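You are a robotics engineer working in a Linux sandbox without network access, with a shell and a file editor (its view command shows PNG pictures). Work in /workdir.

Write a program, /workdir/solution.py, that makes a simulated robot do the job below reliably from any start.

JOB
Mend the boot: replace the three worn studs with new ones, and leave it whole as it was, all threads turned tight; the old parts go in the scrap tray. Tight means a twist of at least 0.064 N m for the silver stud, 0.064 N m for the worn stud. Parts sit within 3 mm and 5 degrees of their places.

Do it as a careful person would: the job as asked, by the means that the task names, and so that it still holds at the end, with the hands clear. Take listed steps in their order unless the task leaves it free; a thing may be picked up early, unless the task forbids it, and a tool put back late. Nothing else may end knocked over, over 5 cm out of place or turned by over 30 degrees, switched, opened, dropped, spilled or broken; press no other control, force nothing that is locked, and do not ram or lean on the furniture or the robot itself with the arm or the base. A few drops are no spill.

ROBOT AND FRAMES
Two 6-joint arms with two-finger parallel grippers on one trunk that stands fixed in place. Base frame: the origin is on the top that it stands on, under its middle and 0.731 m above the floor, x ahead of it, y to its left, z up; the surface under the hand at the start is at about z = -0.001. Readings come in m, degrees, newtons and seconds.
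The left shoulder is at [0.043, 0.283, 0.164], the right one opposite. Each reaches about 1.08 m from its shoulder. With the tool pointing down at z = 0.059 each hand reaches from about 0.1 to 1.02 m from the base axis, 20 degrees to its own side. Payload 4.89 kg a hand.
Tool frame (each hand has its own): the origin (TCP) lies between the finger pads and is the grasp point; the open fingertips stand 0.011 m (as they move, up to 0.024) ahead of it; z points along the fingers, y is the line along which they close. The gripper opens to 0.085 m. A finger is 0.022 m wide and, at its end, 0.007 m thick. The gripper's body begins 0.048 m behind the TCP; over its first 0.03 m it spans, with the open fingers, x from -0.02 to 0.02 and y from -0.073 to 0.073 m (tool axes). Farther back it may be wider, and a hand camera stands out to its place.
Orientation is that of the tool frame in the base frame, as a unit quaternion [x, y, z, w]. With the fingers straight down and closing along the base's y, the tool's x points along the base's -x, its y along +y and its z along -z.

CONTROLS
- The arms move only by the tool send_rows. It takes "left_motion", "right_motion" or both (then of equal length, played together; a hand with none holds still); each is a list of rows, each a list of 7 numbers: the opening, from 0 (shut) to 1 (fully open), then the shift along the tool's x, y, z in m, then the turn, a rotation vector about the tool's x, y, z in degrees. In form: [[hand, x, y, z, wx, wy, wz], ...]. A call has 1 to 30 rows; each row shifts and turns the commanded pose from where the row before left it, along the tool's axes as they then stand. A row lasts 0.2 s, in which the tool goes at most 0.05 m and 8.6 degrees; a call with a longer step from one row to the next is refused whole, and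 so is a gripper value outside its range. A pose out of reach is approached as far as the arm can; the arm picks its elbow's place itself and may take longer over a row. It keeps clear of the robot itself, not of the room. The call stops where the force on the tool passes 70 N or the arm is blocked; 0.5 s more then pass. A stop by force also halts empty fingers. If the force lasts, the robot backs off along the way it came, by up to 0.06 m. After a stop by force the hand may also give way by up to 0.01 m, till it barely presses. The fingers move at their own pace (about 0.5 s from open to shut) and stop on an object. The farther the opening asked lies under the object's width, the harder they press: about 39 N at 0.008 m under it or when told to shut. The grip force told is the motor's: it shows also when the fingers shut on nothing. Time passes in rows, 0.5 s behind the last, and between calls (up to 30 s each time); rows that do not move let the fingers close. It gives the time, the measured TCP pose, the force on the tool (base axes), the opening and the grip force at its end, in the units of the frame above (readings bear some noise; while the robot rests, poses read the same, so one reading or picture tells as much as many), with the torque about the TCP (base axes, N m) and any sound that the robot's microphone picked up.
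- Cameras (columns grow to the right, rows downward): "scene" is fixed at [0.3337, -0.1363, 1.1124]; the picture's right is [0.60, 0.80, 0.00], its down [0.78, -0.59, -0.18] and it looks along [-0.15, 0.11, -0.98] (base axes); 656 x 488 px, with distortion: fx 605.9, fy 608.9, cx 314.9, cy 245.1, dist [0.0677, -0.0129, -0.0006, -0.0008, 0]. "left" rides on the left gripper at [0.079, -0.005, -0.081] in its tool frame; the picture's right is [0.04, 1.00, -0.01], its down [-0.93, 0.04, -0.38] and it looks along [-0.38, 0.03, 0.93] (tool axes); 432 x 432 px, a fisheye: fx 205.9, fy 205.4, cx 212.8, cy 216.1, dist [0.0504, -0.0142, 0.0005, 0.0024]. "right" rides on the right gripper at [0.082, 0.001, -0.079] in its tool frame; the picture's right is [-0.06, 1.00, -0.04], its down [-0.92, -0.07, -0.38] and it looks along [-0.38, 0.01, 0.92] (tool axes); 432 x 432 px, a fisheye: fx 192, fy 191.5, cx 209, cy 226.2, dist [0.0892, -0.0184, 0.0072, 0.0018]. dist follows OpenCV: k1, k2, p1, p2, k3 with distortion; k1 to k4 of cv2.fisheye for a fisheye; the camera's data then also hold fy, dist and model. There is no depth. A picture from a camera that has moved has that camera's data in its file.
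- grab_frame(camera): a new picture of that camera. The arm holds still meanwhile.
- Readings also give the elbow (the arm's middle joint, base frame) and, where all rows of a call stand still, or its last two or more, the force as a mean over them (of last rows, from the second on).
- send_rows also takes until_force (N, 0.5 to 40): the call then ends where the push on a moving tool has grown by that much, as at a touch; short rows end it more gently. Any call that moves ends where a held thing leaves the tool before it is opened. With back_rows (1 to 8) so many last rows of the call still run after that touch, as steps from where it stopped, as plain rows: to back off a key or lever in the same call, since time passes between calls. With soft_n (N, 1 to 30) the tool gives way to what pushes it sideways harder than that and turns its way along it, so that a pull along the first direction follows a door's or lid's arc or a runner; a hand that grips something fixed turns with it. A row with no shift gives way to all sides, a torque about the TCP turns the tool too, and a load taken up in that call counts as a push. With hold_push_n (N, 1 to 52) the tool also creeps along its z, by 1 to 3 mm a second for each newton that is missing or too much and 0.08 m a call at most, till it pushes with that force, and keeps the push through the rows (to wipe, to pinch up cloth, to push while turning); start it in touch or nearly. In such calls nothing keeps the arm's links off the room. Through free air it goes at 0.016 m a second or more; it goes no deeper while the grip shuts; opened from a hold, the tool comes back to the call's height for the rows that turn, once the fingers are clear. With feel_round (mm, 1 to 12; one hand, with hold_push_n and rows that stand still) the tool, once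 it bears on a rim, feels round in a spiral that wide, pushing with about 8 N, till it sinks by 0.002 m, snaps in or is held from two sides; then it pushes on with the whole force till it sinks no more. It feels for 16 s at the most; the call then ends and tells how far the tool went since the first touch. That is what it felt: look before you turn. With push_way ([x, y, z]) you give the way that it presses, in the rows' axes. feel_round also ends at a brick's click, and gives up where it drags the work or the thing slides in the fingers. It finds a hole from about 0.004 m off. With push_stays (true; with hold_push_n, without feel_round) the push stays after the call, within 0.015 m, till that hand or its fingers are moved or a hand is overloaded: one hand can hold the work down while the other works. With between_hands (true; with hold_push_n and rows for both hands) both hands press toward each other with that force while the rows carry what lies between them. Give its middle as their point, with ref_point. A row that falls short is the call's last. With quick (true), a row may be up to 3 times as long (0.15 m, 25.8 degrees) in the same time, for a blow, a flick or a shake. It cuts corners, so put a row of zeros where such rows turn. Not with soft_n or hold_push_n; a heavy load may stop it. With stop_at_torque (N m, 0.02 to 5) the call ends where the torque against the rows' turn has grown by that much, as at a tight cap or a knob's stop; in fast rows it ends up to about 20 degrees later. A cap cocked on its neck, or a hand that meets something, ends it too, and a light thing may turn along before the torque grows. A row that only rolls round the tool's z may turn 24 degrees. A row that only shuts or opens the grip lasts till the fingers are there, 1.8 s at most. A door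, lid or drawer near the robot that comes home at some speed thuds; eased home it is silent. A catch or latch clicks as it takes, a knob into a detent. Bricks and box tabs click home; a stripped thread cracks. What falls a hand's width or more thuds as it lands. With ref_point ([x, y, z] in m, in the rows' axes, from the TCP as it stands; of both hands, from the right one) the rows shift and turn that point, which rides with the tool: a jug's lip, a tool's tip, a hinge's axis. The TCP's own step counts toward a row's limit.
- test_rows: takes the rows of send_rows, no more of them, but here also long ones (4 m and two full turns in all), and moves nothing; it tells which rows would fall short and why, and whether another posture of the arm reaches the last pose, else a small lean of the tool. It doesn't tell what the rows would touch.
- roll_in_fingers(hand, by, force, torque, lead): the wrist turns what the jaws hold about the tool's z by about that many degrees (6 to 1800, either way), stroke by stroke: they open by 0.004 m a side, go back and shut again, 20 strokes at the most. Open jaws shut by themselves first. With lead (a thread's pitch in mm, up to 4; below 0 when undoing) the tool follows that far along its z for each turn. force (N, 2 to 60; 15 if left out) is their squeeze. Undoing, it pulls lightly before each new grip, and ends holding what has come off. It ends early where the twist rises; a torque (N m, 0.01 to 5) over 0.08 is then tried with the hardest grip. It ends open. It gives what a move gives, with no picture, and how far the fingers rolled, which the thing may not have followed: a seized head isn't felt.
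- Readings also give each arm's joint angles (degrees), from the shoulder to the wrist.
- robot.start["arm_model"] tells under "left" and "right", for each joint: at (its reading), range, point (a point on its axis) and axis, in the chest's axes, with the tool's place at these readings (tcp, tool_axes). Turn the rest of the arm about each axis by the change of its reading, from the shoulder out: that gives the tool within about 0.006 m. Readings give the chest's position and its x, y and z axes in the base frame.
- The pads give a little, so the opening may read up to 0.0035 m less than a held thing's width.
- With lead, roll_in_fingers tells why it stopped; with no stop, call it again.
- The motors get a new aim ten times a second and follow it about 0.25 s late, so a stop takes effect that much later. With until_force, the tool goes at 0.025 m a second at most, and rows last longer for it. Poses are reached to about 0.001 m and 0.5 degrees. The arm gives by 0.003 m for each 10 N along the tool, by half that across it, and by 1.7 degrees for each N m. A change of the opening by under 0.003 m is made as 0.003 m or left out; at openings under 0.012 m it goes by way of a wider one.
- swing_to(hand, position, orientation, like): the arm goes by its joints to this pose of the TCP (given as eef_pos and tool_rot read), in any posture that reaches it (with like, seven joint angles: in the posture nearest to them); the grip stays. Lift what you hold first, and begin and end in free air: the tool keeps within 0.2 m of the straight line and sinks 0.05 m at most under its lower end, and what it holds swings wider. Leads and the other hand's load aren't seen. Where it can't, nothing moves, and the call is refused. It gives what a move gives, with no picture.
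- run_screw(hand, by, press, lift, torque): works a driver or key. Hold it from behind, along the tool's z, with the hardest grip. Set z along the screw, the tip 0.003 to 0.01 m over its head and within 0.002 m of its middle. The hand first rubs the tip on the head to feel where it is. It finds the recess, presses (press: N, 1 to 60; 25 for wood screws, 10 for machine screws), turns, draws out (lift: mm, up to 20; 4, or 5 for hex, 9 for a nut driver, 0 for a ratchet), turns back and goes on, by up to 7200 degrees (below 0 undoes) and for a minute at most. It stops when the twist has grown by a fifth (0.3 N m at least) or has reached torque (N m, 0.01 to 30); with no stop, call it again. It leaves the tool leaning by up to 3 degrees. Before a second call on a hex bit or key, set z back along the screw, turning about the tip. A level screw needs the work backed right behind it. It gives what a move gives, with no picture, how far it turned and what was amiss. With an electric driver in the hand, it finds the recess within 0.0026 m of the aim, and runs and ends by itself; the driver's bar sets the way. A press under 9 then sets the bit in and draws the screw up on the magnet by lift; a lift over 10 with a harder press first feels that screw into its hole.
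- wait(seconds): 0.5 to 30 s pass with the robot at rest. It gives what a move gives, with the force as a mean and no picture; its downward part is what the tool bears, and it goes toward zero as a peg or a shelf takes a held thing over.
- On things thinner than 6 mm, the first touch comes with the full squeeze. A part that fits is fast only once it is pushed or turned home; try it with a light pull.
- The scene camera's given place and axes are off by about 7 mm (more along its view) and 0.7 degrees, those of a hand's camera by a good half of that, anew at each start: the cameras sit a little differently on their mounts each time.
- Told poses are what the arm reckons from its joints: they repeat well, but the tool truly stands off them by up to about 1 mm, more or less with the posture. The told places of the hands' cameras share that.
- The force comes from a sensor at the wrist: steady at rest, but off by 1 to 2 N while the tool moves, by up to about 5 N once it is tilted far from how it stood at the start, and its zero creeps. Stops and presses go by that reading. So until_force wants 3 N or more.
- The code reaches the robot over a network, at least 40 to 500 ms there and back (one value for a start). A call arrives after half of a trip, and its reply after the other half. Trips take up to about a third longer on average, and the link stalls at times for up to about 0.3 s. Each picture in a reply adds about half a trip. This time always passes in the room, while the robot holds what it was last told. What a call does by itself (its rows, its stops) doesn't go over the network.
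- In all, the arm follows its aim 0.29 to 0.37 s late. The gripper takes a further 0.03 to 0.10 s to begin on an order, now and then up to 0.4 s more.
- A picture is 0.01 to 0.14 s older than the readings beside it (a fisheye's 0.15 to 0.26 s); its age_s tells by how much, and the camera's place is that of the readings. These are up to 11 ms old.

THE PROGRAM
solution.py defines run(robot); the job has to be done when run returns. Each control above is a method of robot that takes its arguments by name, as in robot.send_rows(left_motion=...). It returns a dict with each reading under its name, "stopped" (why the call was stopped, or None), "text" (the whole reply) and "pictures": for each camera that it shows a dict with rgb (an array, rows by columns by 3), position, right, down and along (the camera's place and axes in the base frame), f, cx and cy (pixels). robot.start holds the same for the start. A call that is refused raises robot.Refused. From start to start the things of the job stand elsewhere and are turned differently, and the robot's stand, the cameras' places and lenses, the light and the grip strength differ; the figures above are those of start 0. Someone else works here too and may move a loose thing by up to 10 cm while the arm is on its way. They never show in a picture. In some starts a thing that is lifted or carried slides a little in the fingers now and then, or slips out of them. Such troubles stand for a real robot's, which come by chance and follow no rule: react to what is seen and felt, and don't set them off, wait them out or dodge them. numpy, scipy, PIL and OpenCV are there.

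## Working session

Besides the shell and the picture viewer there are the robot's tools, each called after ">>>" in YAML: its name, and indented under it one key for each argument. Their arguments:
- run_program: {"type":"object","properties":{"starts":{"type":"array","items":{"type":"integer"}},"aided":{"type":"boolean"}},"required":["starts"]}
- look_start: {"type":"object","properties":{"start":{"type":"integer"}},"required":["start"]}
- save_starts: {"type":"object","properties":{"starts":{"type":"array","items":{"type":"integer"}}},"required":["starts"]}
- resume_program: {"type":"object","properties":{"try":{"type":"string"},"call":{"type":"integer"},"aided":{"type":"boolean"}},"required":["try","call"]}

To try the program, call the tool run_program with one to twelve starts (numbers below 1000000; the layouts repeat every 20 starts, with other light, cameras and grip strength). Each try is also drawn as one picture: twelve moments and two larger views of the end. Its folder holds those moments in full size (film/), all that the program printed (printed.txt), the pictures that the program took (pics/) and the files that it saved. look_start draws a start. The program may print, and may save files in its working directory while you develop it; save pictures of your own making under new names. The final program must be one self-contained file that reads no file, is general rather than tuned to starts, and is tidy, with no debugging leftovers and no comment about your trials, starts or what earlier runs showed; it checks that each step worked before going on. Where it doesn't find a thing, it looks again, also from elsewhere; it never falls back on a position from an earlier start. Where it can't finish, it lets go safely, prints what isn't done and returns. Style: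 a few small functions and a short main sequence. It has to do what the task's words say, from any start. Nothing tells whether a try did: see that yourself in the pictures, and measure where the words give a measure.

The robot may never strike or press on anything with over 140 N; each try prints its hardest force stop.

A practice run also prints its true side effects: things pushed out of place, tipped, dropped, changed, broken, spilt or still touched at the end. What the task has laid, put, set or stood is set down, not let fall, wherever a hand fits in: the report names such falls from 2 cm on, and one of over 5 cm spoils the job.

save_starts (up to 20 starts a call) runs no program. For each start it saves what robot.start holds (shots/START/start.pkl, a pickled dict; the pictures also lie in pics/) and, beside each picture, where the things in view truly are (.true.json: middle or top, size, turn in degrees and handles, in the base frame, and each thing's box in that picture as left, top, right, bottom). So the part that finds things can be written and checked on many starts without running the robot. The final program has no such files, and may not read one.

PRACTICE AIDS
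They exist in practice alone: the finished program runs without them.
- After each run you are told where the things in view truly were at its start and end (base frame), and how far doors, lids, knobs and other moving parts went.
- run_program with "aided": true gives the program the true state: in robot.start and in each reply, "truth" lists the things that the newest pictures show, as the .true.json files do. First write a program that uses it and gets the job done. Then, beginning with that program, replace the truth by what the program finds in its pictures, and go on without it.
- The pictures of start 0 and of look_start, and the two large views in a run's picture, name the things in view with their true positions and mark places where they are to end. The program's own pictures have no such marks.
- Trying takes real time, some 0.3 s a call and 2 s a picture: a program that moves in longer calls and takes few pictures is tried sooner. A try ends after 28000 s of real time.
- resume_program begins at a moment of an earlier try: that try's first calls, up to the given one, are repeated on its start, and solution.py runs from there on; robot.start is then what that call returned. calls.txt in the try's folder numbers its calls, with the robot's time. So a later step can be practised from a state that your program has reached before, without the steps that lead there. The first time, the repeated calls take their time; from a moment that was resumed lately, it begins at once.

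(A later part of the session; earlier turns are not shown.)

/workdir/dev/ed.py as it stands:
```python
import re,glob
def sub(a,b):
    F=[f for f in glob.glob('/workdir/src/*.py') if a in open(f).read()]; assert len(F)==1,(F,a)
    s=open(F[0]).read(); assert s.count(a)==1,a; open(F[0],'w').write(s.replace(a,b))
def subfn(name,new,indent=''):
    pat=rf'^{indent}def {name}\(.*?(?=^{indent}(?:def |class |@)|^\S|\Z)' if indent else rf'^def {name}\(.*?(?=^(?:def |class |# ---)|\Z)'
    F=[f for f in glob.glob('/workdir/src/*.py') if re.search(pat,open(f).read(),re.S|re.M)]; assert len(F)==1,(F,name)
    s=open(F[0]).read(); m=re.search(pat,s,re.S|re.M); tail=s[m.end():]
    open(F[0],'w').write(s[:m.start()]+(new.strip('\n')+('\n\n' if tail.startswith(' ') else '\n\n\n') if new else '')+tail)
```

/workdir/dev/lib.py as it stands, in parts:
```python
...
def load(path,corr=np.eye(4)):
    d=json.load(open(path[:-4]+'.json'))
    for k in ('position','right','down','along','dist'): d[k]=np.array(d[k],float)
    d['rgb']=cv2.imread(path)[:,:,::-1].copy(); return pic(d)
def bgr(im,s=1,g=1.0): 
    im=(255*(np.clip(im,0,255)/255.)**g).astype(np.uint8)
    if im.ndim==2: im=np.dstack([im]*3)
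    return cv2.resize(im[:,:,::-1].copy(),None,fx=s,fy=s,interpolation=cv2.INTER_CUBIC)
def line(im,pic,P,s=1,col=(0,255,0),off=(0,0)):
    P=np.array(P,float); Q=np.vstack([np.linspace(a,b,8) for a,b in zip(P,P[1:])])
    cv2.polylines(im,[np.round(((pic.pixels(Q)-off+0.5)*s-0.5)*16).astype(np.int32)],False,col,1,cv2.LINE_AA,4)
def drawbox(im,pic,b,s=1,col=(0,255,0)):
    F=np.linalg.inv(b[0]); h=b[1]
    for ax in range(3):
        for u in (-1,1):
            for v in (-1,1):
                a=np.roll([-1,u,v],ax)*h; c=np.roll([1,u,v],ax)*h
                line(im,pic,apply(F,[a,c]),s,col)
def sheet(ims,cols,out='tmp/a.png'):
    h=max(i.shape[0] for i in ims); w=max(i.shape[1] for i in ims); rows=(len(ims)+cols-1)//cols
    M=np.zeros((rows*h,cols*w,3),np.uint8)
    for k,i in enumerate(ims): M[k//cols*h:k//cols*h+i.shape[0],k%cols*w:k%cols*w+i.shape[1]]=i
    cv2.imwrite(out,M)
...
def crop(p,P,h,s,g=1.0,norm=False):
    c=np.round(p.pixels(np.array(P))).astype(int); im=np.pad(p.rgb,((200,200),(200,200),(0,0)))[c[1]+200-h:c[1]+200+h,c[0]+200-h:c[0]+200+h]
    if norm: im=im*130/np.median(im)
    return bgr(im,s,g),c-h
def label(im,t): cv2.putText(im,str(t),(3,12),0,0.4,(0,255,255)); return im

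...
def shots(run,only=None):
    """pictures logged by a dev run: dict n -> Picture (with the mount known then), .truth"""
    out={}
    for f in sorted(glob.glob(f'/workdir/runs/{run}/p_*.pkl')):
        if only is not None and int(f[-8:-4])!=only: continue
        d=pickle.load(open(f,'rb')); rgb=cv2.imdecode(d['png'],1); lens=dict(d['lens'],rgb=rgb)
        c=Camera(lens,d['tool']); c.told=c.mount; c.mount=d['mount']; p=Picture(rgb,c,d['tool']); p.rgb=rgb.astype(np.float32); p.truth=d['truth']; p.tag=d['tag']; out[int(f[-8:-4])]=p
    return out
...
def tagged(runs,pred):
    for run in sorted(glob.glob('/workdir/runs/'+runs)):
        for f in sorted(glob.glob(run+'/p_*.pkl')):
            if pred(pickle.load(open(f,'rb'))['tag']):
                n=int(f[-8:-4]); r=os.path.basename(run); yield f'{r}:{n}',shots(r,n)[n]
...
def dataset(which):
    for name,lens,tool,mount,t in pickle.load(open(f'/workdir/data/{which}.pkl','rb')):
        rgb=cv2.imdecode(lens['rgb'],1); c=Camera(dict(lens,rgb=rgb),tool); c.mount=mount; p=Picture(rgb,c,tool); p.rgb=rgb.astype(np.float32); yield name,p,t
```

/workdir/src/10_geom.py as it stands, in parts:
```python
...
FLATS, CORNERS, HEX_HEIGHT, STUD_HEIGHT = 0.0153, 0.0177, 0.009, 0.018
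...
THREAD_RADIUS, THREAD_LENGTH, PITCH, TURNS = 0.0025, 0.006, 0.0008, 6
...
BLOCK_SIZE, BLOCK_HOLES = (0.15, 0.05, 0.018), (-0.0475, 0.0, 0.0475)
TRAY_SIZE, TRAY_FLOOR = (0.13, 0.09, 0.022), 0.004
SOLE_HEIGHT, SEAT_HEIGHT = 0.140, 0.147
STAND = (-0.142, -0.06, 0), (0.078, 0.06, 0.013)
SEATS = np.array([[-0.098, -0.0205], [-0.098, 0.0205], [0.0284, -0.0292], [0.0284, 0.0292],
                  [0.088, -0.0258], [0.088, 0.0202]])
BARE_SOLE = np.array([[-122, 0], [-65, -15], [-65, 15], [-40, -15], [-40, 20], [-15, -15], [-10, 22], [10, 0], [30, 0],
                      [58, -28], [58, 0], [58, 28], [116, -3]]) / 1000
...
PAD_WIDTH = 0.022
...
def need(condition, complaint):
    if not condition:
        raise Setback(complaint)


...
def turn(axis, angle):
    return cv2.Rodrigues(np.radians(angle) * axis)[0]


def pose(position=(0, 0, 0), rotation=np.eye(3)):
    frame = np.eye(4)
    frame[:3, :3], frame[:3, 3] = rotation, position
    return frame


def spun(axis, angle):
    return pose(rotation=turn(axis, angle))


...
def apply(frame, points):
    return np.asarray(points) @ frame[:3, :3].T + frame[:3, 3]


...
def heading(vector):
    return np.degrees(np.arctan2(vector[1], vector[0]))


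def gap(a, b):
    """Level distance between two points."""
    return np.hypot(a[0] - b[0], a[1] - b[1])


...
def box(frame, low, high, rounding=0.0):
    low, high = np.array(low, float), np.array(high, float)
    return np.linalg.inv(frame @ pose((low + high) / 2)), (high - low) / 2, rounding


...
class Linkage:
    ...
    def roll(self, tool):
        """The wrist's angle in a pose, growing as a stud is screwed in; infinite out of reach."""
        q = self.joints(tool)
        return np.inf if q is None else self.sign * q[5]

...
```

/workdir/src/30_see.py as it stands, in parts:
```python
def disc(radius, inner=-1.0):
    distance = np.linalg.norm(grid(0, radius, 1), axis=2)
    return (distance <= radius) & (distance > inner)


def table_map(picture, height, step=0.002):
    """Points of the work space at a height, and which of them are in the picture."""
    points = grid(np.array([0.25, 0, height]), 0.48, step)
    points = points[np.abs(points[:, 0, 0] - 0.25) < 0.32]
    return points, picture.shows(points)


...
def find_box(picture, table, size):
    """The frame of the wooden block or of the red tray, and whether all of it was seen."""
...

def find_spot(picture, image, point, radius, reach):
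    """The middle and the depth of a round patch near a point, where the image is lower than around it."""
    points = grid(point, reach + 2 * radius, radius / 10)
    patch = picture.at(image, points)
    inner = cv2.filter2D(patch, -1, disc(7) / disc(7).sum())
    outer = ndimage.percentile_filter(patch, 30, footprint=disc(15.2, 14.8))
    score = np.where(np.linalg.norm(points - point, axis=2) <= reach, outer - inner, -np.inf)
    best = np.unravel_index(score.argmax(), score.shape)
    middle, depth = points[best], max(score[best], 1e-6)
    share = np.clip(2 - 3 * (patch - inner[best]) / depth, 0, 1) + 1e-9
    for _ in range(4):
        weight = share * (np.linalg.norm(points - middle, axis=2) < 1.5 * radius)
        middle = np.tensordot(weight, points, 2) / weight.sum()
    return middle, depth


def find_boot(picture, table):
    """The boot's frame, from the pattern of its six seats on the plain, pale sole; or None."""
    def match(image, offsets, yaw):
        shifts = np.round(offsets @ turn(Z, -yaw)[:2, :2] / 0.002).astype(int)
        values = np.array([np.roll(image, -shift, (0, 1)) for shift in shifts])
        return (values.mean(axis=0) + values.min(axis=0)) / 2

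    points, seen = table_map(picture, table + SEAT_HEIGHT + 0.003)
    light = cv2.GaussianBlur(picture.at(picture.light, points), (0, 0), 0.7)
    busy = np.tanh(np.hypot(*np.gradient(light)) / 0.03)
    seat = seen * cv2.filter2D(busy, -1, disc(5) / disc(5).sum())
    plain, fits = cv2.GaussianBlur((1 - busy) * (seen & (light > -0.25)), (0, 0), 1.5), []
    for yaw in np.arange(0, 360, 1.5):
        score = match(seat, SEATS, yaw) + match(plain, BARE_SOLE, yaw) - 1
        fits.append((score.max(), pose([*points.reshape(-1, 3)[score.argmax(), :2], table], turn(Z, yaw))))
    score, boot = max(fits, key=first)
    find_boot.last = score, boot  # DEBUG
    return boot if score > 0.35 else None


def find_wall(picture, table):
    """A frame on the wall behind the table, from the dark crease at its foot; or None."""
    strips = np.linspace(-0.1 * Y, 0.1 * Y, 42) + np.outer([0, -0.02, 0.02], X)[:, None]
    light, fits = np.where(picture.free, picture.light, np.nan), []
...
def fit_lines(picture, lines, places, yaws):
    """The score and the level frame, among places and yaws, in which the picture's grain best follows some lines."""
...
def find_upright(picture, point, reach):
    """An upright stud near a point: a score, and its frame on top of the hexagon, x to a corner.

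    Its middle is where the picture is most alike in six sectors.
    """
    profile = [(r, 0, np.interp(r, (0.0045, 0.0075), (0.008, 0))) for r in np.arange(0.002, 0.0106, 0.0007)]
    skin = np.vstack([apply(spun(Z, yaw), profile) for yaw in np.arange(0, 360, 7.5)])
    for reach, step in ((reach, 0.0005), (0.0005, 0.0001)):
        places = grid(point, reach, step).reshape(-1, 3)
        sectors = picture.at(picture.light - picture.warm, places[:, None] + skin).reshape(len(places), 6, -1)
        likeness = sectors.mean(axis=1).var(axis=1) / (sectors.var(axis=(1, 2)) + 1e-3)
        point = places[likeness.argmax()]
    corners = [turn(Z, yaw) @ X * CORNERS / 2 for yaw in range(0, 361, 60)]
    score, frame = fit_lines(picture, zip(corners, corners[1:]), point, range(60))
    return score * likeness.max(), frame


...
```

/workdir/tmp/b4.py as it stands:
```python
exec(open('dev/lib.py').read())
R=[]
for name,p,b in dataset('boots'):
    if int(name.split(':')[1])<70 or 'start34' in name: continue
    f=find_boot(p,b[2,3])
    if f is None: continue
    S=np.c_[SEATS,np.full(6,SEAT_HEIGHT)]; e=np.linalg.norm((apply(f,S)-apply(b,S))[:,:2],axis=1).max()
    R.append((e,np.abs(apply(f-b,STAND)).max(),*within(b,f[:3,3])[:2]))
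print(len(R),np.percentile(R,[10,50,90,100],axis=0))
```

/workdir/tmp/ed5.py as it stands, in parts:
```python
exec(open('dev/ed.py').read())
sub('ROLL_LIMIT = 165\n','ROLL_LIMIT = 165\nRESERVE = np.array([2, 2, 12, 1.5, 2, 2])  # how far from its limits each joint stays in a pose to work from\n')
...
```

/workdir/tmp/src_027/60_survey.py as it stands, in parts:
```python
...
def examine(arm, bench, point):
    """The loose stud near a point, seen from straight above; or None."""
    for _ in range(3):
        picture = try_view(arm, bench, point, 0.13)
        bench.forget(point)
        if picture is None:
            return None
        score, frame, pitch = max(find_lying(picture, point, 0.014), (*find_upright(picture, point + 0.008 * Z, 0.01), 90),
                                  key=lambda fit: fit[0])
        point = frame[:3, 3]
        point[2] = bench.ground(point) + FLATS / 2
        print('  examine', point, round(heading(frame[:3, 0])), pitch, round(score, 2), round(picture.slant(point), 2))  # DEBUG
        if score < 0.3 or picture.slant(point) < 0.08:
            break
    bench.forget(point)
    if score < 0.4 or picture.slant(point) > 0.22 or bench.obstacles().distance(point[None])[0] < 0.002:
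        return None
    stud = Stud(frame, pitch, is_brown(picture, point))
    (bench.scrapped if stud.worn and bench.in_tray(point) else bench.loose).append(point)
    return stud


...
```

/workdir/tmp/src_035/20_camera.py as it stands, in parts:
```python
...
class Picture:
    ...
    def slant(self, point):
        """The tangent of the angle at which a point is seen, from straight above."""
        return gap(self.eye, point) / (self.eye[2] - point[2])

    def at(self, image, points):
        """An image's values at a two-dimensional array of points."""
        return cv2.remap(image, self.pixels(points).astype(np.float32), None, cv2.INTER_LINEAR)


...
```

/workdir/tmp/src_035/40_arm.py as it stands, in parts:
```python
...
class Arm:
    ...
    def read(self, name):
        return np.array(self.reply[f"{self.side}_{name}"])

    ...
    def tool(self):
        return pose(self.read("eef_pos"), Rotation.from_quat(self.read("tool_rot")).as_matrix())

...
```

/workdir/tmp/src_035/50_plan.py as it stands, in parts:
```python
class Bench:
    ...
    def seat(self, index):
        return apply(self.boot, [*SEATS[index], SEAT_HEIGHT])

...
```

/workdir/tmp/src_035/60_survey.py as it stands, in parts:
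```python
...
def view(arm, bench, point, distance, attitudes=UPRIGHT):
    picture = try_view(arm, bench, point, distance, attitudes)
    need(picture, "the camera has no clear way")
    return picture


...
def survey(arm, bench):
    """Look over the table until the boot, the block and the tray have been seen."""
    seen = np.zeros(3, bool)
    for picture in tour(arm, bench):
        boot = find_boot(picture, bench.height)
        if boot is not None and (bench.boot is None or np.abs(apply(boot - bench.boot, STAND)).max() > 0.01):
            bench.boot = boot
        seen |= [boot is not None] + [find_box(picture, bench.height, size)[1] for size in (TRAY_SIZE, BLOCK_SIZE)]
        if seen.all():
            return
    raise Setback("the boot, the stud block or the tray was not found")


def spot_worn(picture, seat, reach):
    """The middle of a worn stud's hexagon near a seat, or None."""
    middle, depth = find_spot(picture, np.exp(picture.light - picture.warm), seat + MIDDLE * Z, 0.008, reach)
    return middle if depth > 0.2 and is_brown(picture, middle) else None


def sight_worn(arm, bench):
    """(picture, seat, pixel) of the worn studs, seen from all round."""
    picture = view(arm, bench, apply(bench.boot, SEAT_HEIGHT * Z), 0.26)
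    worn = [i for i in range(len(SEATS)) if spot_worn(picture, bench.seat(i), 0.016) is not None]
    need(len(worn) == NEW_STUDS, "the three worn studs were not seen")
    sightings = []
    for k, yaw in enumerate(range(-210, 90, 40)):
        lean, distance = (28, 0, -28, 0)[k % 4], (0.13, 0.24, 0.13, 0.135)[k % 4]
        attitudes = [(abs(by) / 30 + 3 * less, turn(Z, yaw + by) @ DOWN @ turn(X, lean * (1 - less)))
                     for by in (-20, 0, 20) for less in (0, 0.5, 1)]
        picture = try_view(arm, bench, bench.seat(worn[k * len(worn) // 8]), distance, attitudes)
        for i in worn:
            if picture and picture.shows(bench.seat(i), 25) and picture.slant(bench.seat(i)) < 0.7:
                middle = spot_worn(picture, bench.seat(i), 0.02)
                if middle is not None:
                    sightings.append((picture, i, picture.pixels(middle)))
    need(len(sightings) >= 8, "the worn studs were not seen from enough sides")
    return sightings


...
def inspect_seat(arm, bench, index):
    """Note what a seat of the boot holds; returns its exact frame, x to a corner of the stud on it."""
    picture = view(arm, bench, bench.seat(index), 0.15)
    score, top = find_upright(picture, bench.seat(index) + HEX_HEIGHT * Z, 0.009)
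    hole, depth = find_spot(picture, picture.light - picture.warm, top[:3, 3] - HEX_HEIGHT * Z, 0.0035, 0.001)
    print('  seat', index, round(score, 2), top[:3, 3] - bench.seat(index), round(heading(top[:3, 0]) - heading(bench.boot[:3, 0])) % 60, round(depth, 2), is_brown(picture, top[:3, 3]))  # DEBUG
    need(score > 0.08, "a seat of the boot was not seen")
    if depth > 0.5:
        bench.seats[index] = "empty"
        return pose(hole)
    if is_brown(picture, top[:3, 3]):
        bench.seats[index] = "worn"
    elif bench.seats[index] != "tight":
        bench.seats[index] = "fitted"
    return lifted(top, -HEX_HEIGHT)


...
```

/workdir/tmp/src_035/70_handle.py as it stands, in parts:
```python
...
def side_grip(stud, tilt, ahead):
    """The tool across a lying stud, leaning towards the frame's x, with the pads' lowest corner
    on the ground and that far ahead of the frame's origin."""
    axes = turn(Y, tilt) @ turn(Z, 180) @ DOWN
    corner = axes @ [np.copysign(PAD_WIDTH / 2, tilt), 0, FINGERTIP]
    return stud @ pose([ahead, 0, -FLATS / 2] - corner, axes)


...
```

View /workdir/tmp/a.png

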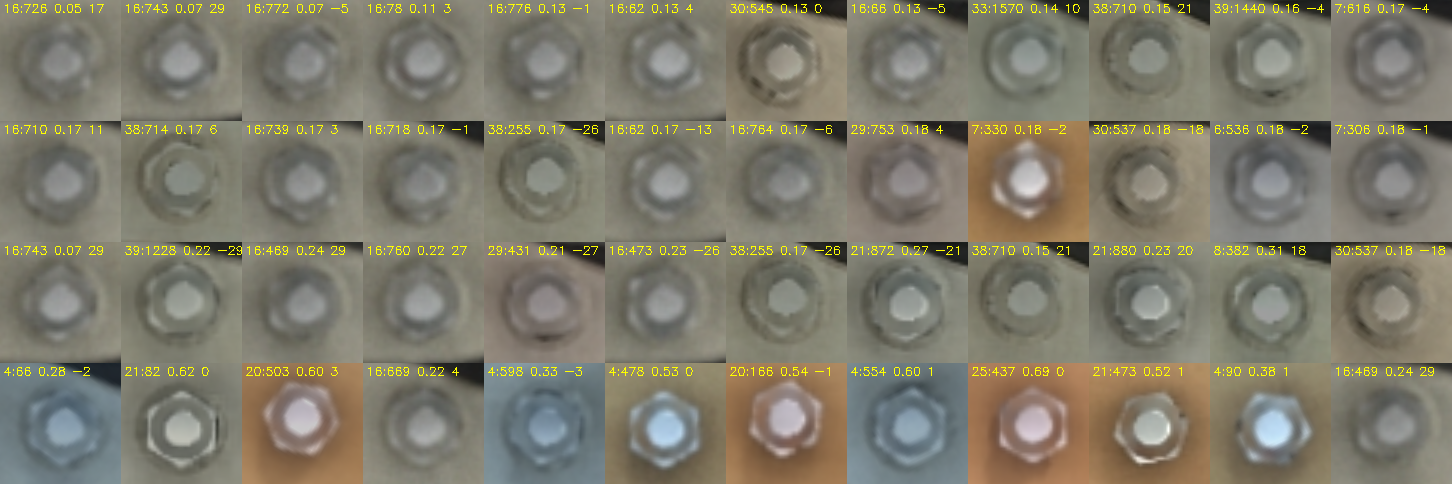

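```bash
cd /workdir && cat > tmp/e.py <<'E'
exec(open('dev/ed.py').read())
subfn('find_boot','''
def find_boot(picture, table):
    """The boot's frame, from the pattern of its six seats on the plain, pale sole; or None."""
    def match(image, offsets, yaw):
        shifts = np.round(offsets @ turn(Z, -yaw)[:2, :2] / 0.002).astype(int)
        values = np.array([np.roll(image, -shift, (0, 1)) for shift in shifts])
        return (values.mean(axis=0) + values.min(axis=0)) / 2

    points, seen = table_map(picture, table + SEAT_HEIGHT + 0.002)
    light = cv2.GaussianBlur(picture.at(picture.light, points), (0, 0), 0.7)
    busy = np.tanh(np.hypot(*np.gradient(light)) / 0.03)
    knobbly = seen * cv2.filter2D(busy, -1, disc(5) / disc(5).sum())
    plain, fits = cv2.GaussianBlur((1 - busy) * (seen & (light > -0.25)), (0, 0), 1.5), []
    for yaw in np.arange(0, 360, 1.5):
        score = match(knobbly, SEATS, yaw) + match(plain, BARE_SOLE, yaw) - 1
        fits.append((score.max(), pose(points.reshape(-1, 3)[score.argmax()], turn(Z, yaw))))
    score, rough = max(fits, key=first)
    model = np.pad(SEATS, ((0, 0), (0, 1)))
    seats = np.array([centroid(points, busy ** 2, seat, 0.013) for seat in apply(rough, model)])
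    axes = Rotation.align_vectors([*seats - seats.mean(axis=0), Z], [*model, Z])[0].as_matrix()
    find_boot.last = score, pose([*np.mean(seats - model @ axes.T, axis=0)[:2], table], axes)  # DEBUG
    return pose([*np.mean(seats - model @ axes.T, axis=0)[:2], table], axes) if score > 0.35 else None
''')
sub('''    middle, depth = points[best], max(score[best], 1e-6)
    share = np.clip(2 - 3 * (patch - inner[best]) / depth, 0, 1) + 1e-9
    for _ in range(4):
        weight = share * (np.linalg.norm(points - middle, axis=2) < 1.5 * radius)
        middle = np.tensordot(weight, points, 2) / weight.sum()
    return middle, depth
''','''    depth = max(score[best], 1e-6)
    return centroid(points, np.clip(2 - 3 * (patch - inner[best]) / depth, 0, 1), points[best], 1.5 * radius), depth
''')
sub('''def find_spot(''','''def centroid(points, weights, middle, radius):
    """The centre of the weight that lies within a radius of it, from a first guess."""
    for _ in range(4):
        near = np.linalg.norm(points - middle, axis=2) < radius
        middle = np.average(points[near], 0, weights[near] + 1e-9) if near.any() else middle
    return middle


def find_spot(''')
sub('return score * likeness.max(), frame','return max(score, 0.3) * likeness.max(), frame')
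E
python3 tmp/e.py; python3 tmp/b4.py; cat > tmp/u2.py <<'E'
exec(open('dev/lib.py').read())
R=[];N=[]
for k,(name,p,t) in enumerate(dataset('upright')):
    if t['name']!='silver stud' or k%3: continue
    c=np.array([*t['centre'][:2],t['foot_top_z'][0]+0.015])
    s,f=find_upright(p,c+[0.004,0.0052,0],0.012); R.append((s,gap(f[:3,3],c)*1000))
    if c[2]>0.1: N.append(find_upright(p,c+turn(Z,k*50)@X*0.027,0.012)[0])
print(np.percentile(R,[0,5,50,95,100],axis=0),np.percentile(N,[50,90,95,100]))
E
python3 tmp/u2.py
```

```text
44 [[ 0.0032  0.003   0.0003 -0.0036]
 [ 0.0048  0.0047  0.0022  0.    ]
 [ 0.0084  0.0082  0.0047  0.0032]
 [ 0.013   0.013   0.0101  0.0056]]
[[0.1643 0.    ]
 [0.2159 0.1414]
 [0.3562 0.6083]
 [0.5734 1.0798]
 [0.639  1.3   ]] [0.095  0.1696 0.1774 0.2982]
```

```bash
cd /workdir && cat > tmp/e.py <<'E'
exec(open('dev/ed.py').read())
sub('''    picture = view(arm, bench, bench.seat(index), 0.15)
    score, top = find_upright(picture, bench.seat(index) + HEX_HEIGHT * Z, 0.009)
''','''    for _ in range(3):
        picture = view(arm, bench, bench.seat(index), 0.15)
        score, top = find_upright(picture, bench.seat(index) + HEX_HEIGHT * Z, 0.014)
        need(score > 0.12, "a seat of the boot was not seen")
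        if gap(top[:3, 3], bench.seat(index)) < 0.004:
            break
        bench.boot = pose((top[:3, 3] - bench.seat(index)) * (1 - Z)) @ bench.boot
''')
sub('''    need(score > 0.08, "a seat of the boot was not seen")
''','')
sub("np.abs(apply(boot - bench.boot, STAND)).max() > 0.01)","np.abs(apply(boot - bench.boot, STAND)).max() > 0.012)")
sub('''    worn = [i for i in range(len(SEATS)) if spot_worn(picture, bench.seat(i), 0.016) is not None]
''','''    boot = find_boot(picture, bench.height)
    bench.boot = bench.boot if boot is None else boot
    worn = [i for i in range(len(SEATS)) if spot_worn(picture, bench.seat(i), 0.016) is not None]
''')
E
python3 tmp/e.py; for s in 16 25 29; do echo == $s; grep -n 'hole \[\|  pick \|  width \|Setback\|hop 19\|hop 0 ' runs/035_start$s/log.txt | cut -c1-150; done; cat tmp/t4.py
```

```text
== 16
219:  pick 30.0 yaw -180 cost 1.75 touch 0.0001
221:  width 0.0177
234:  pick 30.0 yaw -180 cost 0.2 touch 0.0002
236:  width 0.0177
242:  hole [-0.0003  0.0002 -0.    ] 1.19 tilt 60.0 0.0177
244:  hop 0 [-0.2  0.3  0.1]
371:  pick 0.0 yaw -180 cost 1.0 touch 0.0003
373:  width 0.0177
386:  pick 30.0 yaw -180 cost 0.2 touch 0.0003
388:  width 0.0177
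394:  hole [-0.0003  0.0008  0.    ] 1.22 tilt 60.0 0.0152
396:  hop 0 [0.  0.  2.8]
453:  hop 19 [-1.4 -2.3  2.4]
455:Setback: the stud did not find the hole in the block
504:  pick 0.0 yaw -180 cost 1.0 touch 0.0001
506:  width 0.0173
519:  pick 30.0 yaw -180 cost 0.2 touch 0.0001
521:  width 0.0177
527:  hole [-0.      0.0008  0.    ] 1.3 tilt 60.0 0.0177
529:  hop 0 [ 0.2 -0.   0.1]
730:Setback: a seat of the boot was not seen
743:Setback: a seat of the boot was not seen
== 25
196:  pick 0.0 yaw 0 cost 1.0 touch -0.0003
198:  width 0.0175
211:  pick 25.0 yaw -180 cost 0.1 touch -0.0001
213:  width 0.0175
219:  hole [-0.0003  0.0007 -0.    ] 1.9 tilt 65.0 0.0152
221:  hop 0 [0.1 0.1 3.1]
278:  hop 19 [ 2.3 -2.5  2.7]
280:Setback: the stud did not find the hole in the block
330:  pick 0.0 yaw -180 cost 1.36 touch -0.0002
332:  width 0.0175
346:  pick 25.0 yaw -180 cost 0.1 touch -0.0003
348:  width 0.0175
354:  hole [-0.0012  0.001   0.    ] 1.79 tilt 65.0 0.0175
356:  hop 0 [ 0.3 -0.2 -0.3]
504:  pick 25.0 yaw -180 cost 0.1 touch -0.0002
506:  width 0.0175
513:  hole [-0.0013  0.0013 -0.    ] 1.81 tilt 65.0 0.0175
515:  hop 0 [0.5 0.2 3.1]
== 29
195:  pick 25.0 yaw -180 cost 0.1 touch 0.0002
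197:  width 0.0176
203:  hole [-0.      0.0003  0.    ] 1.35 tilt 65.0 0.0176
205:  hop 0 [-0.2 -0.  -0.1]
336:  pick 0.0 yaw -180 cost 1.0 touch 0.0
338:  width 0.0173
351:  pick 25.0 yaw -180 cost 0.1 touch -0.0001
353:  width 0.0176
359:  hole [ 0.0001  0.0012 -0.    ] 1.54 tilt 65.0 0.0154
361:  hop 0 [-0.1 -1.   3.4]
418:  hop 19 [0.8 3.1 2.6]
420:Setback: the stud did not find the hole in the block
466:  pick 0.0 yaw -180 cost 1.36 touch 0.0001
468:  width 0.0173
482:  pick 30.0 yaw -180 cost 0.2 touch 0.0001
484:  width 0.0176
490:  hole [-0.0069 -0.0015  0.    ] 0.0 tilt 60.0 0.0176
491:Setback: the hole in the block was not seen
540:  pick 0.0 yaw 0 cost 1.0 touch 0.0001
542:  width 0.0176
555:  pick 25.0 yaw -180 cost 0.1 touch 0.0001
557:  width 0.0176
563:  hole [-0.0005  0.0009 -0.    ] 1.8 tilt 65.0 0.0176
565:  hop 0 [-0.6 -0.6  0.1]
exec(open('dev/lib.py').read())
ims=[]
for name,p in tagged(sys.argv[1],lambda t:t.startswith('stand_in_block')):
    tilt=90-round(np.degrees(np.arccos(-p.tool[2,2]))/5)*5
    ahead = PAD_WIDTH * np.cos(np.radians(tilt)) - (HEX_HEIGHT + THREAD_LENGTH) / 2
    hold = side_grip(pose(), tilt, ahead) @ spun(Z, 180 * (tilt > 45))
    F=p.tool@np.linalg.inv(hold)
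    im,off=crop(p,F[:3,3],45,3,0.7)
    for x,r in ((0.0135,0.0042),(0.0045,0.0085),(-0.0105,0.0025)):
        line(im,p,apply(F,[[x,r*np.cos(a),r*np.sin(a)] for a in np.linspace(0,6.29,13)]),3,(0,255,0),off)
    ims.append(label(im,f"{name[9:]} {tilt}"))
sheet(ims,6)
```

```bash
cd /workdir && cat > tmp/t7.py <<'E'
exec(open('dev/lib.py').read())
ims=[]
for s in (16,25,29):
  for name,p in tagged(f'035_start{s}',lambda t:t.startswith('stand_in_block')):
    tilt=90-round(np.degrees(np.arccos(-p.tool[2,2]))/5)*5
    ahead = PAD_WIDTH * np.cos(np.radians(tilt)) - (HEX_HEIGHT + THREAD_LENGTH) / 2
    hold = side_grip(pose(), tilt, ahead) @ spun(Z, 180 * (tilt > 45))
    F=p.tool@np.linalg.inv(hold)
    t=min((t for t in p.truth if t['name'].endswith('stud')),key=lambda t:np.linalg.norm(t['centre']-F[:3,3]))
    R=turn(Z,heading(p.tool[:3,2]))
    print(name,tilt,((t['centre']-F[:3,3])@R*1000).round(1),t['tilt'],t['foot_top_z'][0]-F[2,3],t.get('size'))
    im,off=crop(p,F[:3,3],45,3,0.7)
    for x,r in ((0.0135,0.0042),(0.0045,0.0085),(-0.0105,0.0025)):
        line(im,p,apply(F,[[x,r*np.cos(a),r*np.sin(a)] for a in np.linspace(0,6.29,13)]),3,(0,255,0),off)
    ims.append(label(im,f"{name[9:]} {tilt}"))
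sheet(ims,5)
E
python3 tmp/t7.py; sed -n 384,398p runs/035_start16/log.txt | cut -c1-170;  sed -n 209,221p runs/035_start25/log.txt | cut -c1-170
```

```text
035_start16:272 30 [0.7 0.1 0.3] 1 -0.011661540434011568 [0.015, 0.018, 0.024]
035_start16:411 30 [ 4.5 -0.3  1.6] 0 -0.010427100619814278 [0.015, 0.018, 0.024]
035_start16:539 30 [0.9 0.3 2.1] 1 -0.009916136221538793 [0.015, 0.018, 0.024]
035_start25:239 25 [4.2 0.9 2.1] 3 -0.010911308592214133 [0.015, 0.018, 0.024]
035_start25:369 25 [0.9 0.4 2.5] 1 -0.009476856959034184 [0.015, 0.018, 0.024]
035_start25:505 25 [1.2 0.1 0.5] 0 -0.011537992075464076 [0.015, 0.018, 0.024]
035_start29:224 25 [0.8 0.4 2.2] 1 -0.009817839265304364 [0.015, 0.018, 0.024]
035_start29:365 25 [ 4.4 -0.3  0.8] 1 -0.011169909116516302 [0.015, 0.018, 0.024]
035_start29:490 30 [-0.3 -0.4  1. ] 1 -0.010961232819640898 [0.015, 0.018, 0.024]
035_start29:578 25 [ 0.6 -0.5  2.5] 1 -0.009496694217583687 [0.015, 0.018, 0.024]
  #402 t=724.7/663 l13  p=[0.1187, -0.1871, 0.0478] F=[2.21, 0.59, 0.29] Tz=0.09 w=0.0239 gf=0.1 j6=115.0
  #403 t=727.9/664 l17 {'until_force': 3.5} p=[0.1192, -0.1867, 0.0231] F=[2.3, 0.4, 1.0] Tz=0.12 w=0.0239 gf=0.0 j6=115.0 STOP
  pick 30.0 yaw -180 cost 0.2 touch 0.0003
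  #404 t=729.8/666 l5  p=[0.1193, -0.1868, 0.0233] F=[2.33, 0.24, 1.02] Tz=0.11 w=0.0177 gf=19.8 j6=115.0
  width 0.0177
  #405 t=731.1/667 l3  p=[0.1189, -0.1866, 0.0476] F=[2.4, 0.6, -0.4] Tz=0.08 w=0.0177 gf=19.9 j6=115.0
  #407 t=738.6/674 l30  p=[0.2344, -0.369, 0.1629] F=[-2.2, -0.9, 0.4] Tz=-0.11 w=0.0152 gf=19.6 j6=63.8
  #408 t=741.5/676 l11  p=[0.2811, -0.3929, 0.0608] F=[-2.3, -1.7, 0.0] Tz=-0.13 w=0.0152 gf=19.3 j6=56.6
  #409 t=742.4/677 l1  p=[0.2765, -0.3954, 0.0665] F=[-2.6, -1.9, 0.0] Tz=-0.17 w=0.0152 gf=19.6 j6=57.2
  #411 picture stand_in_block/clear_away
  hole [-0.0003  0.0008  0.    ] 1.22 tilt 60.0 0.0152
  #412 t=746.6/682 l16 {'until_force': 3.5} p=[0.2817, -0.3942, 0.039] F=[-2.9, -1.5, 1.3] Tz=-0.1 w=0.0152 gf=19.7 j6=56.6 STOP
  hop 0 [0.  0.  2.8]
  #413 t=747.5/682 l1  p=[0.2814, -0.394, 0.0429] F=[-2.7, -1.4, -0.1] Tz=-0.1 w=0.0152 gf=20.5 j6=56.7
  #414 t=749.2/684 l10 {'until_force': 3.5} p=[0.2812, -0.3941, 0.0387] F=[-2.3, -2.1, 1.2] Tz=-0.18 w=0.0152 gf=19.2 j6=56.4 STOP
  #230 t=471.3/394 l30  p=[0.2798, -0.3122, 0.0453] F=[-0.44, -0.46, -0.97] Tz=-0.01 w=0.0241 gf=0.0 j6=157.5
  #231 t=474.6/396 l17 {'until_force': 3.5} p=[0.28, -0.3122, 0.02] F=[-0.5, -0.1, 0.9] Tz=-0.02 w=0.0241 gf=0.1 j6=157.5 STOP
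  pick 25.0 yaw -180 cost 0.1 touch -0.0001
  #232 t=476.9/397 l5  p=[0.2799, -0.3123, 0.0202] F=[-0.51, 0.12, 0.22] Tz=-0.01 w=0.0175 gf=20.3 j6=157.5
  width 0.0175
  #233 t=478.4/398 l3  p=[0.28, -0.3119, 0.0451] F=[-0.5, 0.0, -1.3] Tz=-0.03 w=0.0175 gf=20.7 j6=157.5
  #235 t=485.9/404 l30  p=[0.2447, -0.2459, 0.0764] F=[-1.1, -0.9, -1.2] Tz=-0.11 w=0.0175 gf=19.9 j6=64.1
  #236 t=490.2/408 l17  p=[0.2321, -0.232, 0.0568] F=[-0.6, -0.7, -1.7] Tz=-0.05 w=0.0152 gf=18.9 j6=11.5
  #237 t=491.4/409 l1  p=[0.228, -0.2296, 0.0613] F=[-0.7, -0.9, -2.6] Tz=-0.08 w=0.0152 gf=18.8 j6=11.6
  #239 picture stand_in_block/clear_away
  hole [-0.0003  0.0007 -0.    ] 1.9 tilt 65.0 0.0152
  #240 t=496.3/413 l16 {'until_force': 3.5} p=[0.232, -0.2329, 0.0351] F=[-0.9, -1.1, -1.1] Tz=-0.08 w=0.0152 gf=18.8 j6=11.6 STOP
  hop 0 [0.1 0.1 3.1]
```

View /workdir/tmp/a.png

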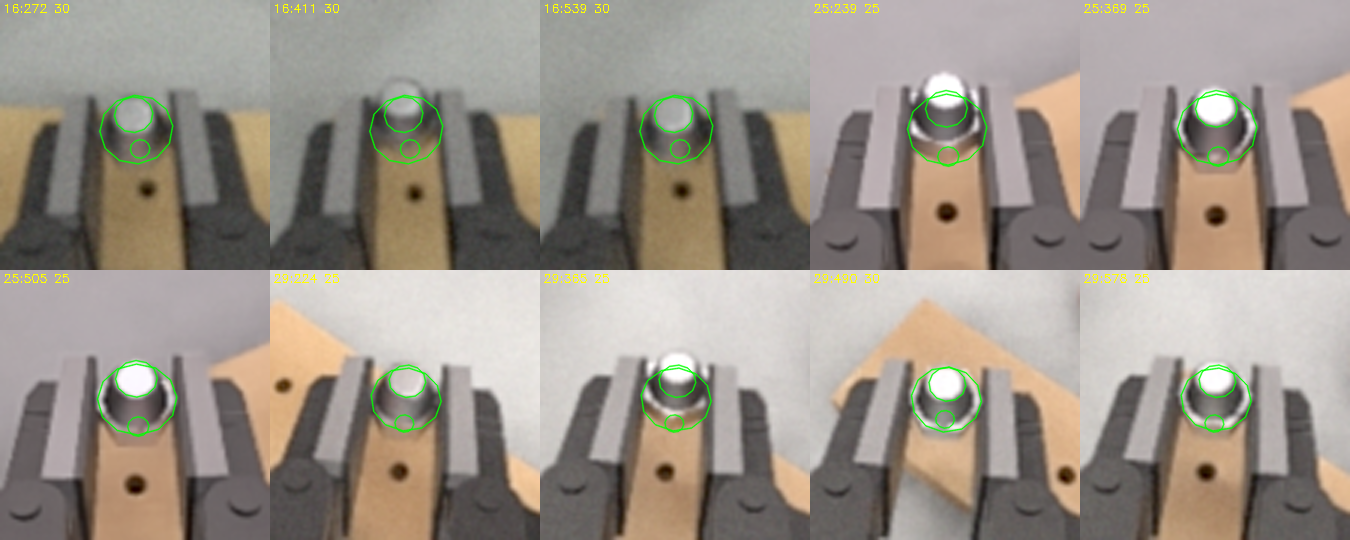

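```bash
cd /workdir && cat > tmp/t8.py <<'E'
exec(open('dev/lib.py').read())
for run in sorted(glob.glob('runs/03[45]*')):
    last={}
    for f in sorted(glob.glob(run+'/p_*.pkl')):
        d=pickle.load(open(f,'rb'))
        for t in d['truth']:
            if t['name'] in('stud block','rugby boot','scrap tray'):
                k='centre' if 'centre' in t else 'top'; c=np.array(t[k]); key=t['name'],k
                if key in last and gap(c,last[key])>0.005: print(f,d['tag'],key,last[key],c)
                last[key]=c
E
python3 tmp/t8.py; cat > tmp/t9.py <<'E'
exec(open('dev/lib.py').read())
def find_held(picture, stud):
    way=picture.tool[:3,2]*(1-Z); way/=np.linalg.norm(way)
    rim=lambda r,z,yaws:[turn(Z,y)@X*r+z*Z for y in yaws]
    top,base=rim(0.0042,0.0135,range(0,361,30)),rim(0.0072,0.0045,range(120,241,20))
    lines=[*zip(top,top[1:]),*zip(base,base[1:])]
    places=stud+np.outer(np.arange(-0.007,0.0071,0.0002),way)[:,None]+np.outer(np.arange(-0.0008,0.0009,0.0002),np.cross(Z,way))
    return fit_lines(picture,lines,places,[heading(way)])
R_=[]
for name,p in tagged('03[2-5]*',lambda t:t.startswith('stand_in_block')):
    tilt=90-round(np.degrees(np.arccos(-p.tool[2,2]))/5)*5
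    ahead = PAD_WIDTH * np.cos(np.radians(tilt)) - (HEX_HEIGHT + THREAD_LENGTH) / 2
    hold = side_grip(pose(), tilt, ahead) @ spun(Z, 180 * (tilt > 45))
    F=p.tool@np.linalg.inv(hold)
    t=min((t for t in p.truth if t['name'].endswith('stud')),key=lambda t:np.linalg.norm(t['centre']-F[:3,3]))
    R=turn(Z,heading(p.tool[:3,2])); s,f=find_held(p,F[:3,3])
    tr=(t['centre']-F[:3,3])@R*1000; es=(f[:3,3]-F[:3,3])@R*1000; dz=tr[2]-1.5
    R_.append((tilt,s,*tr[:2],dz,*es[:2],es[0]-tr[0],es[0]-dz*p.slant(F[:3,3]+0.01*Z)*np.sign((F[:3,3]-p.eye)@R[:,0])-tr[0],t['tilt']))
print(np.array(R_).round(1))
E
python3 tmp/t9.py
```

```text
[[30.   0.7  0.2  0.3  0.2  0.6 -0.2  0.4  0.3  0. ]
 [30.   0.6  0.1  0.2 -0.7  0.2  0.2  0.1  0.4  2. ]
 [20.   0.8  0.7  0.4 -0.1  0.6  0.2 -0.1 -0.   0. ]
 [20.   0.8 -0.   0.1  1.1  1.2  0.4  1.2  0.5  0. ]
 [30.   0.4  0.8 -0.1  0.3 -1.4 -0.6 -2.2 -2.3  1. ]
 [30.   0.5  0.7  0.3  0.6 -0.8 -0.2 -1.5 -1.8  0. ]
 [20.   0.8  0.5  0.4 -0.4  0.4  0.2 -0.1  0.1  1. ]
 [20.   0.7  0.1 -0.   1.9  1.4 -0.2  1.3  0.1  1. ]
 [30.   0.6  1.6  0.3  0.3 -0.2  0.  -1.8 -1.9  1. ]
 [30.   0.8  1.2  0.4  0.1  0.4  0.  -0.8 -0.8  0. ]
 [25.   0.9 -0.1 -0.3 -0.4  0.6 -0.   0.7  1.   0. ]
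 [25.   0.9  0.2  0.   0.5  1.2  0.4  1.   0.7  0. ]
 [25.   0.8  0.6  0.2  0.9  1.   0.   0.4  0.   0. ]
 [20.   0.8  0.3  0.1  0.8  1.   0.2  0.7  0.3  1. ]
 [25.   0.7  1.3 -0.   0.1  0.8  0.  -0.5 -0.6  0. ]
 [30.   0.9  0.4 -0.   0.2  0.6  0.   0.2  0.1  0. ]
 [30.   0.5  0.7  0.1 -1.2 -1.2 -0.2 -1.9 -1.4  1. ]
 [30.   0.5  4.5 -0.3  0.1  4.   0.4 -0.5 -0.5  0. ]
 [30.   0.5  0.9  0.3  0.6 -1.  -0.2 -1.9 -2.2  1. ]
 [20.   0.5 -0.4  0.1  0.1  0.8 -0.   1.2  1.1  1. ]
 [20.   0.6 -0.4 -0.6 -0.5  0.2 -0.   0.6  0.9  1. ]
 [30.   0.6  1.  -0.1  0.6  0.4 -0.2 -0.6 -0.9  1. ]
 [30.   0.7  1.4 -0.  -0.1  0.4  0.2 -1.  -0.9  0. ]
 [20.   0.7 -0.   0.2 -0.3  0.2 -0.2  0.2  0.4  1. ]
 [20.   0.8  0.1  0.   1.4  1.8 -0.2  1.7  0.9  0. ]
 [20.   0.7  0.3  0.5 -0.7  0.8 -0.2  0.5  0.8  0. ]
 [25.   0.9  4.2  0.9  0.6  4.4  0.2  0.2 -0.1  3. ]
 [25.   0.6  0.9  0.4  1.   1.   0.2  0.1 -0.4  1. ]
 [25.   0.8  1.2  0.1 -1.   0.2  0.2 -1.  -0.5  0. ]
 [25.   0.6  0.8  0.4  0.7 -1.2  0.  -2.  -2.3  1. ]
 [25.   0.8  4.4 -0.3 -0.7  4.2  0.2 -0.2  0.1  1. ]
 [30.   0.8 -0.3 -0.4 -0.5  0.6  0.6  0.9  1.1  1. ]
 [25.   0.9  0.6 -0.5  1.   1.   0.6  0.4 -0.1  1. ]
 [25.   0.8  0.5  0.1  0.8  1.   0.   0.5  0.1  0. ]
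 [30.   0.8  0.8  0.3  0.8  0.2 -0.4 -0.6 -1.   2. ]
 [25.   0.9  1.9  0.1 -0.6  0.8  0.2 -1.1 -0.7  1. ]
 [25.   0.9  1.3  0.6  0.3  1.  -0.  -0.3 -0.5  1. ]
 [20.   0.6 -0.4 -0.4 -1.5  0.2 -0.2  0.6  1.5  0. ]
 [20.   0.8  1.2 -0.1  1.6  1.8  0.2  0.6 -0.4  0. ]
 [30.   0.7  0.2  0.5  0.9  0.8 -0.2  0.6  0.2  0. ]]
```

```bash
cd /workdir && sed -i 's/lines=\[\*zip(top,top\[1:\]),\*zip(base,base\[1:\])\]/lines=[*zip(top,top[1:])]/; s/^print(np.array(R_).round(1))/A=np.array(R_); print(A[:,7].round(1),A[:,8].round(1),A[:,1].round(1),A[:,7].std(),A[:,8].std())/' tmp/t9.py && python3 tmp/t9.py; cat > tmp/t10.py <<'E'
exec(open('dev/lib.py').read())
E_=[];ims=[]
for run in sorted(glob.glob('runs/'+sys.argv[1])):
    r=os.path.basename(run); T={}; z=None
    for f in sorted(glob.glob(run+'/p_*.pkl'))[12:110]:
        n=int(f[-8:-4]); p=shots(r,n)[n]
        for t in p.truth:
            if t['name']=='stud block' and 'centre' in t: T[BLOCK_SIZE]=t['centre'],t['yaw']; z=t['foot_top_z'][0]
            if t['name']=='scrap tray' and 'top' in t: T[TRAY_SIZE]=t['top'],t['yaw']
        for size,(c,yaw) in T.items():
            if z is None: continue
            F,whole=find_box(p,z,size)
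            if whole:
                e=gap(F[:3,3],c)*1000; dy=(heading(F[:3,0])-yaw+45)%90-45; E_.append((e,abs(dy)))
                if e>7 or abs(dy)>5:
                    print(r,n,p.tag,size,round(e),round(dy),round(p.slant(F[:3,3]),1)); im=bgr(p.rgb); drawbox(im,p,box(F,np.multiply(size,(-.5,-.5,0)),np.multiply(size,(.5,.5,1)))); ims.append((-e,label(im[:300],f'{r}:{n} {e:.0f}')))
print(len(E_),np.percentile(E_,[50,90,99],axis=0)); sheet([i for _,i in sorted(ims,key=first)[:8]],4)
E
python3 tmp/t10.py '035_start[12]*'
```

```text
[-0.  -0.5 -0.7  1.  -1.4 -0.7 -0.3  1.1 -1.8 -1.4  0.1  0.2 -0.4 -0.1 -1.5 -0.4 -1.5 -1.3 -1.1  0.6  0.2 -1.2 -1.6 -0.4  1.3  0.9 -0.2 -0.7 -1.8 -1.2 -1.   0.3  0.  -0.1 -1.  -1.7 -0.9  0.4  0.4
  0.4] [-0.1 -0.2 -0.6  0.3 -1.5 -1.  -0.1 -0.1 -1.9 -1.4  0.4 -0.1 -0.8 -0.5 -1.6 -0.5 -1.  -1.3 -1.4  0.5  0.5 -1.5 -1.5 -0.2  0.5  1.2 -0.5 -1.2 -1.3 -1.5 -0.7  0.5 -0.5 -0.5 -1.4 -1.3 -1.1  1.3 -0.6
  0. ] [0.9 0.8 0.9 0.9 0.9 0.9 0.9 0.9 0.9 0.9 1.  1.  0.9 0.9 0.9 0.9 0.9 0.9 0.9 0.9 0.8 0.9 0.9 0.9 0.9 0.9 0.9 0.9 0.9 0.8 0.9 0.9 0.9 0.9 0.9 1.  0.9 0.9 0.9 0.9] 0.8465252026624455 0.8005368219471023
035_start16 473 inspect_seat/take_stock (0.13, 0.09, 0.022) 11 -1 1.1
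035_start16 714 inspect_seat/take_stock (0.13, 0.09, 0.022) 11 0 1.1
035_start16 743 inspect_seat/take_stock (0.13, 0.09, 0.022) 12 -1 1.1
035_start16 760 inspect_seat/take_stock (0.13, 0.09, 0.022) 11 0 1.1
035_start25 302 inspect_seat/take_stock (0.13, 0.09, 0.022) 12 -1 1.1
035_start25 322 view_box/inspect_tray (0.15, 0.05, 0.018) 7 0 0.6
035_start25 698 view_box/inspect_tray (0.15, 0.05, 0.018) 9 1 0.6
035_start29 479 examine/clear_away (0.15, 0.05, 0.018) 17 11 1.0
311 [[ 1.1083  0.3099]
 [ 3.6056  1.    ]
 [11.3275  3.1728]]
```

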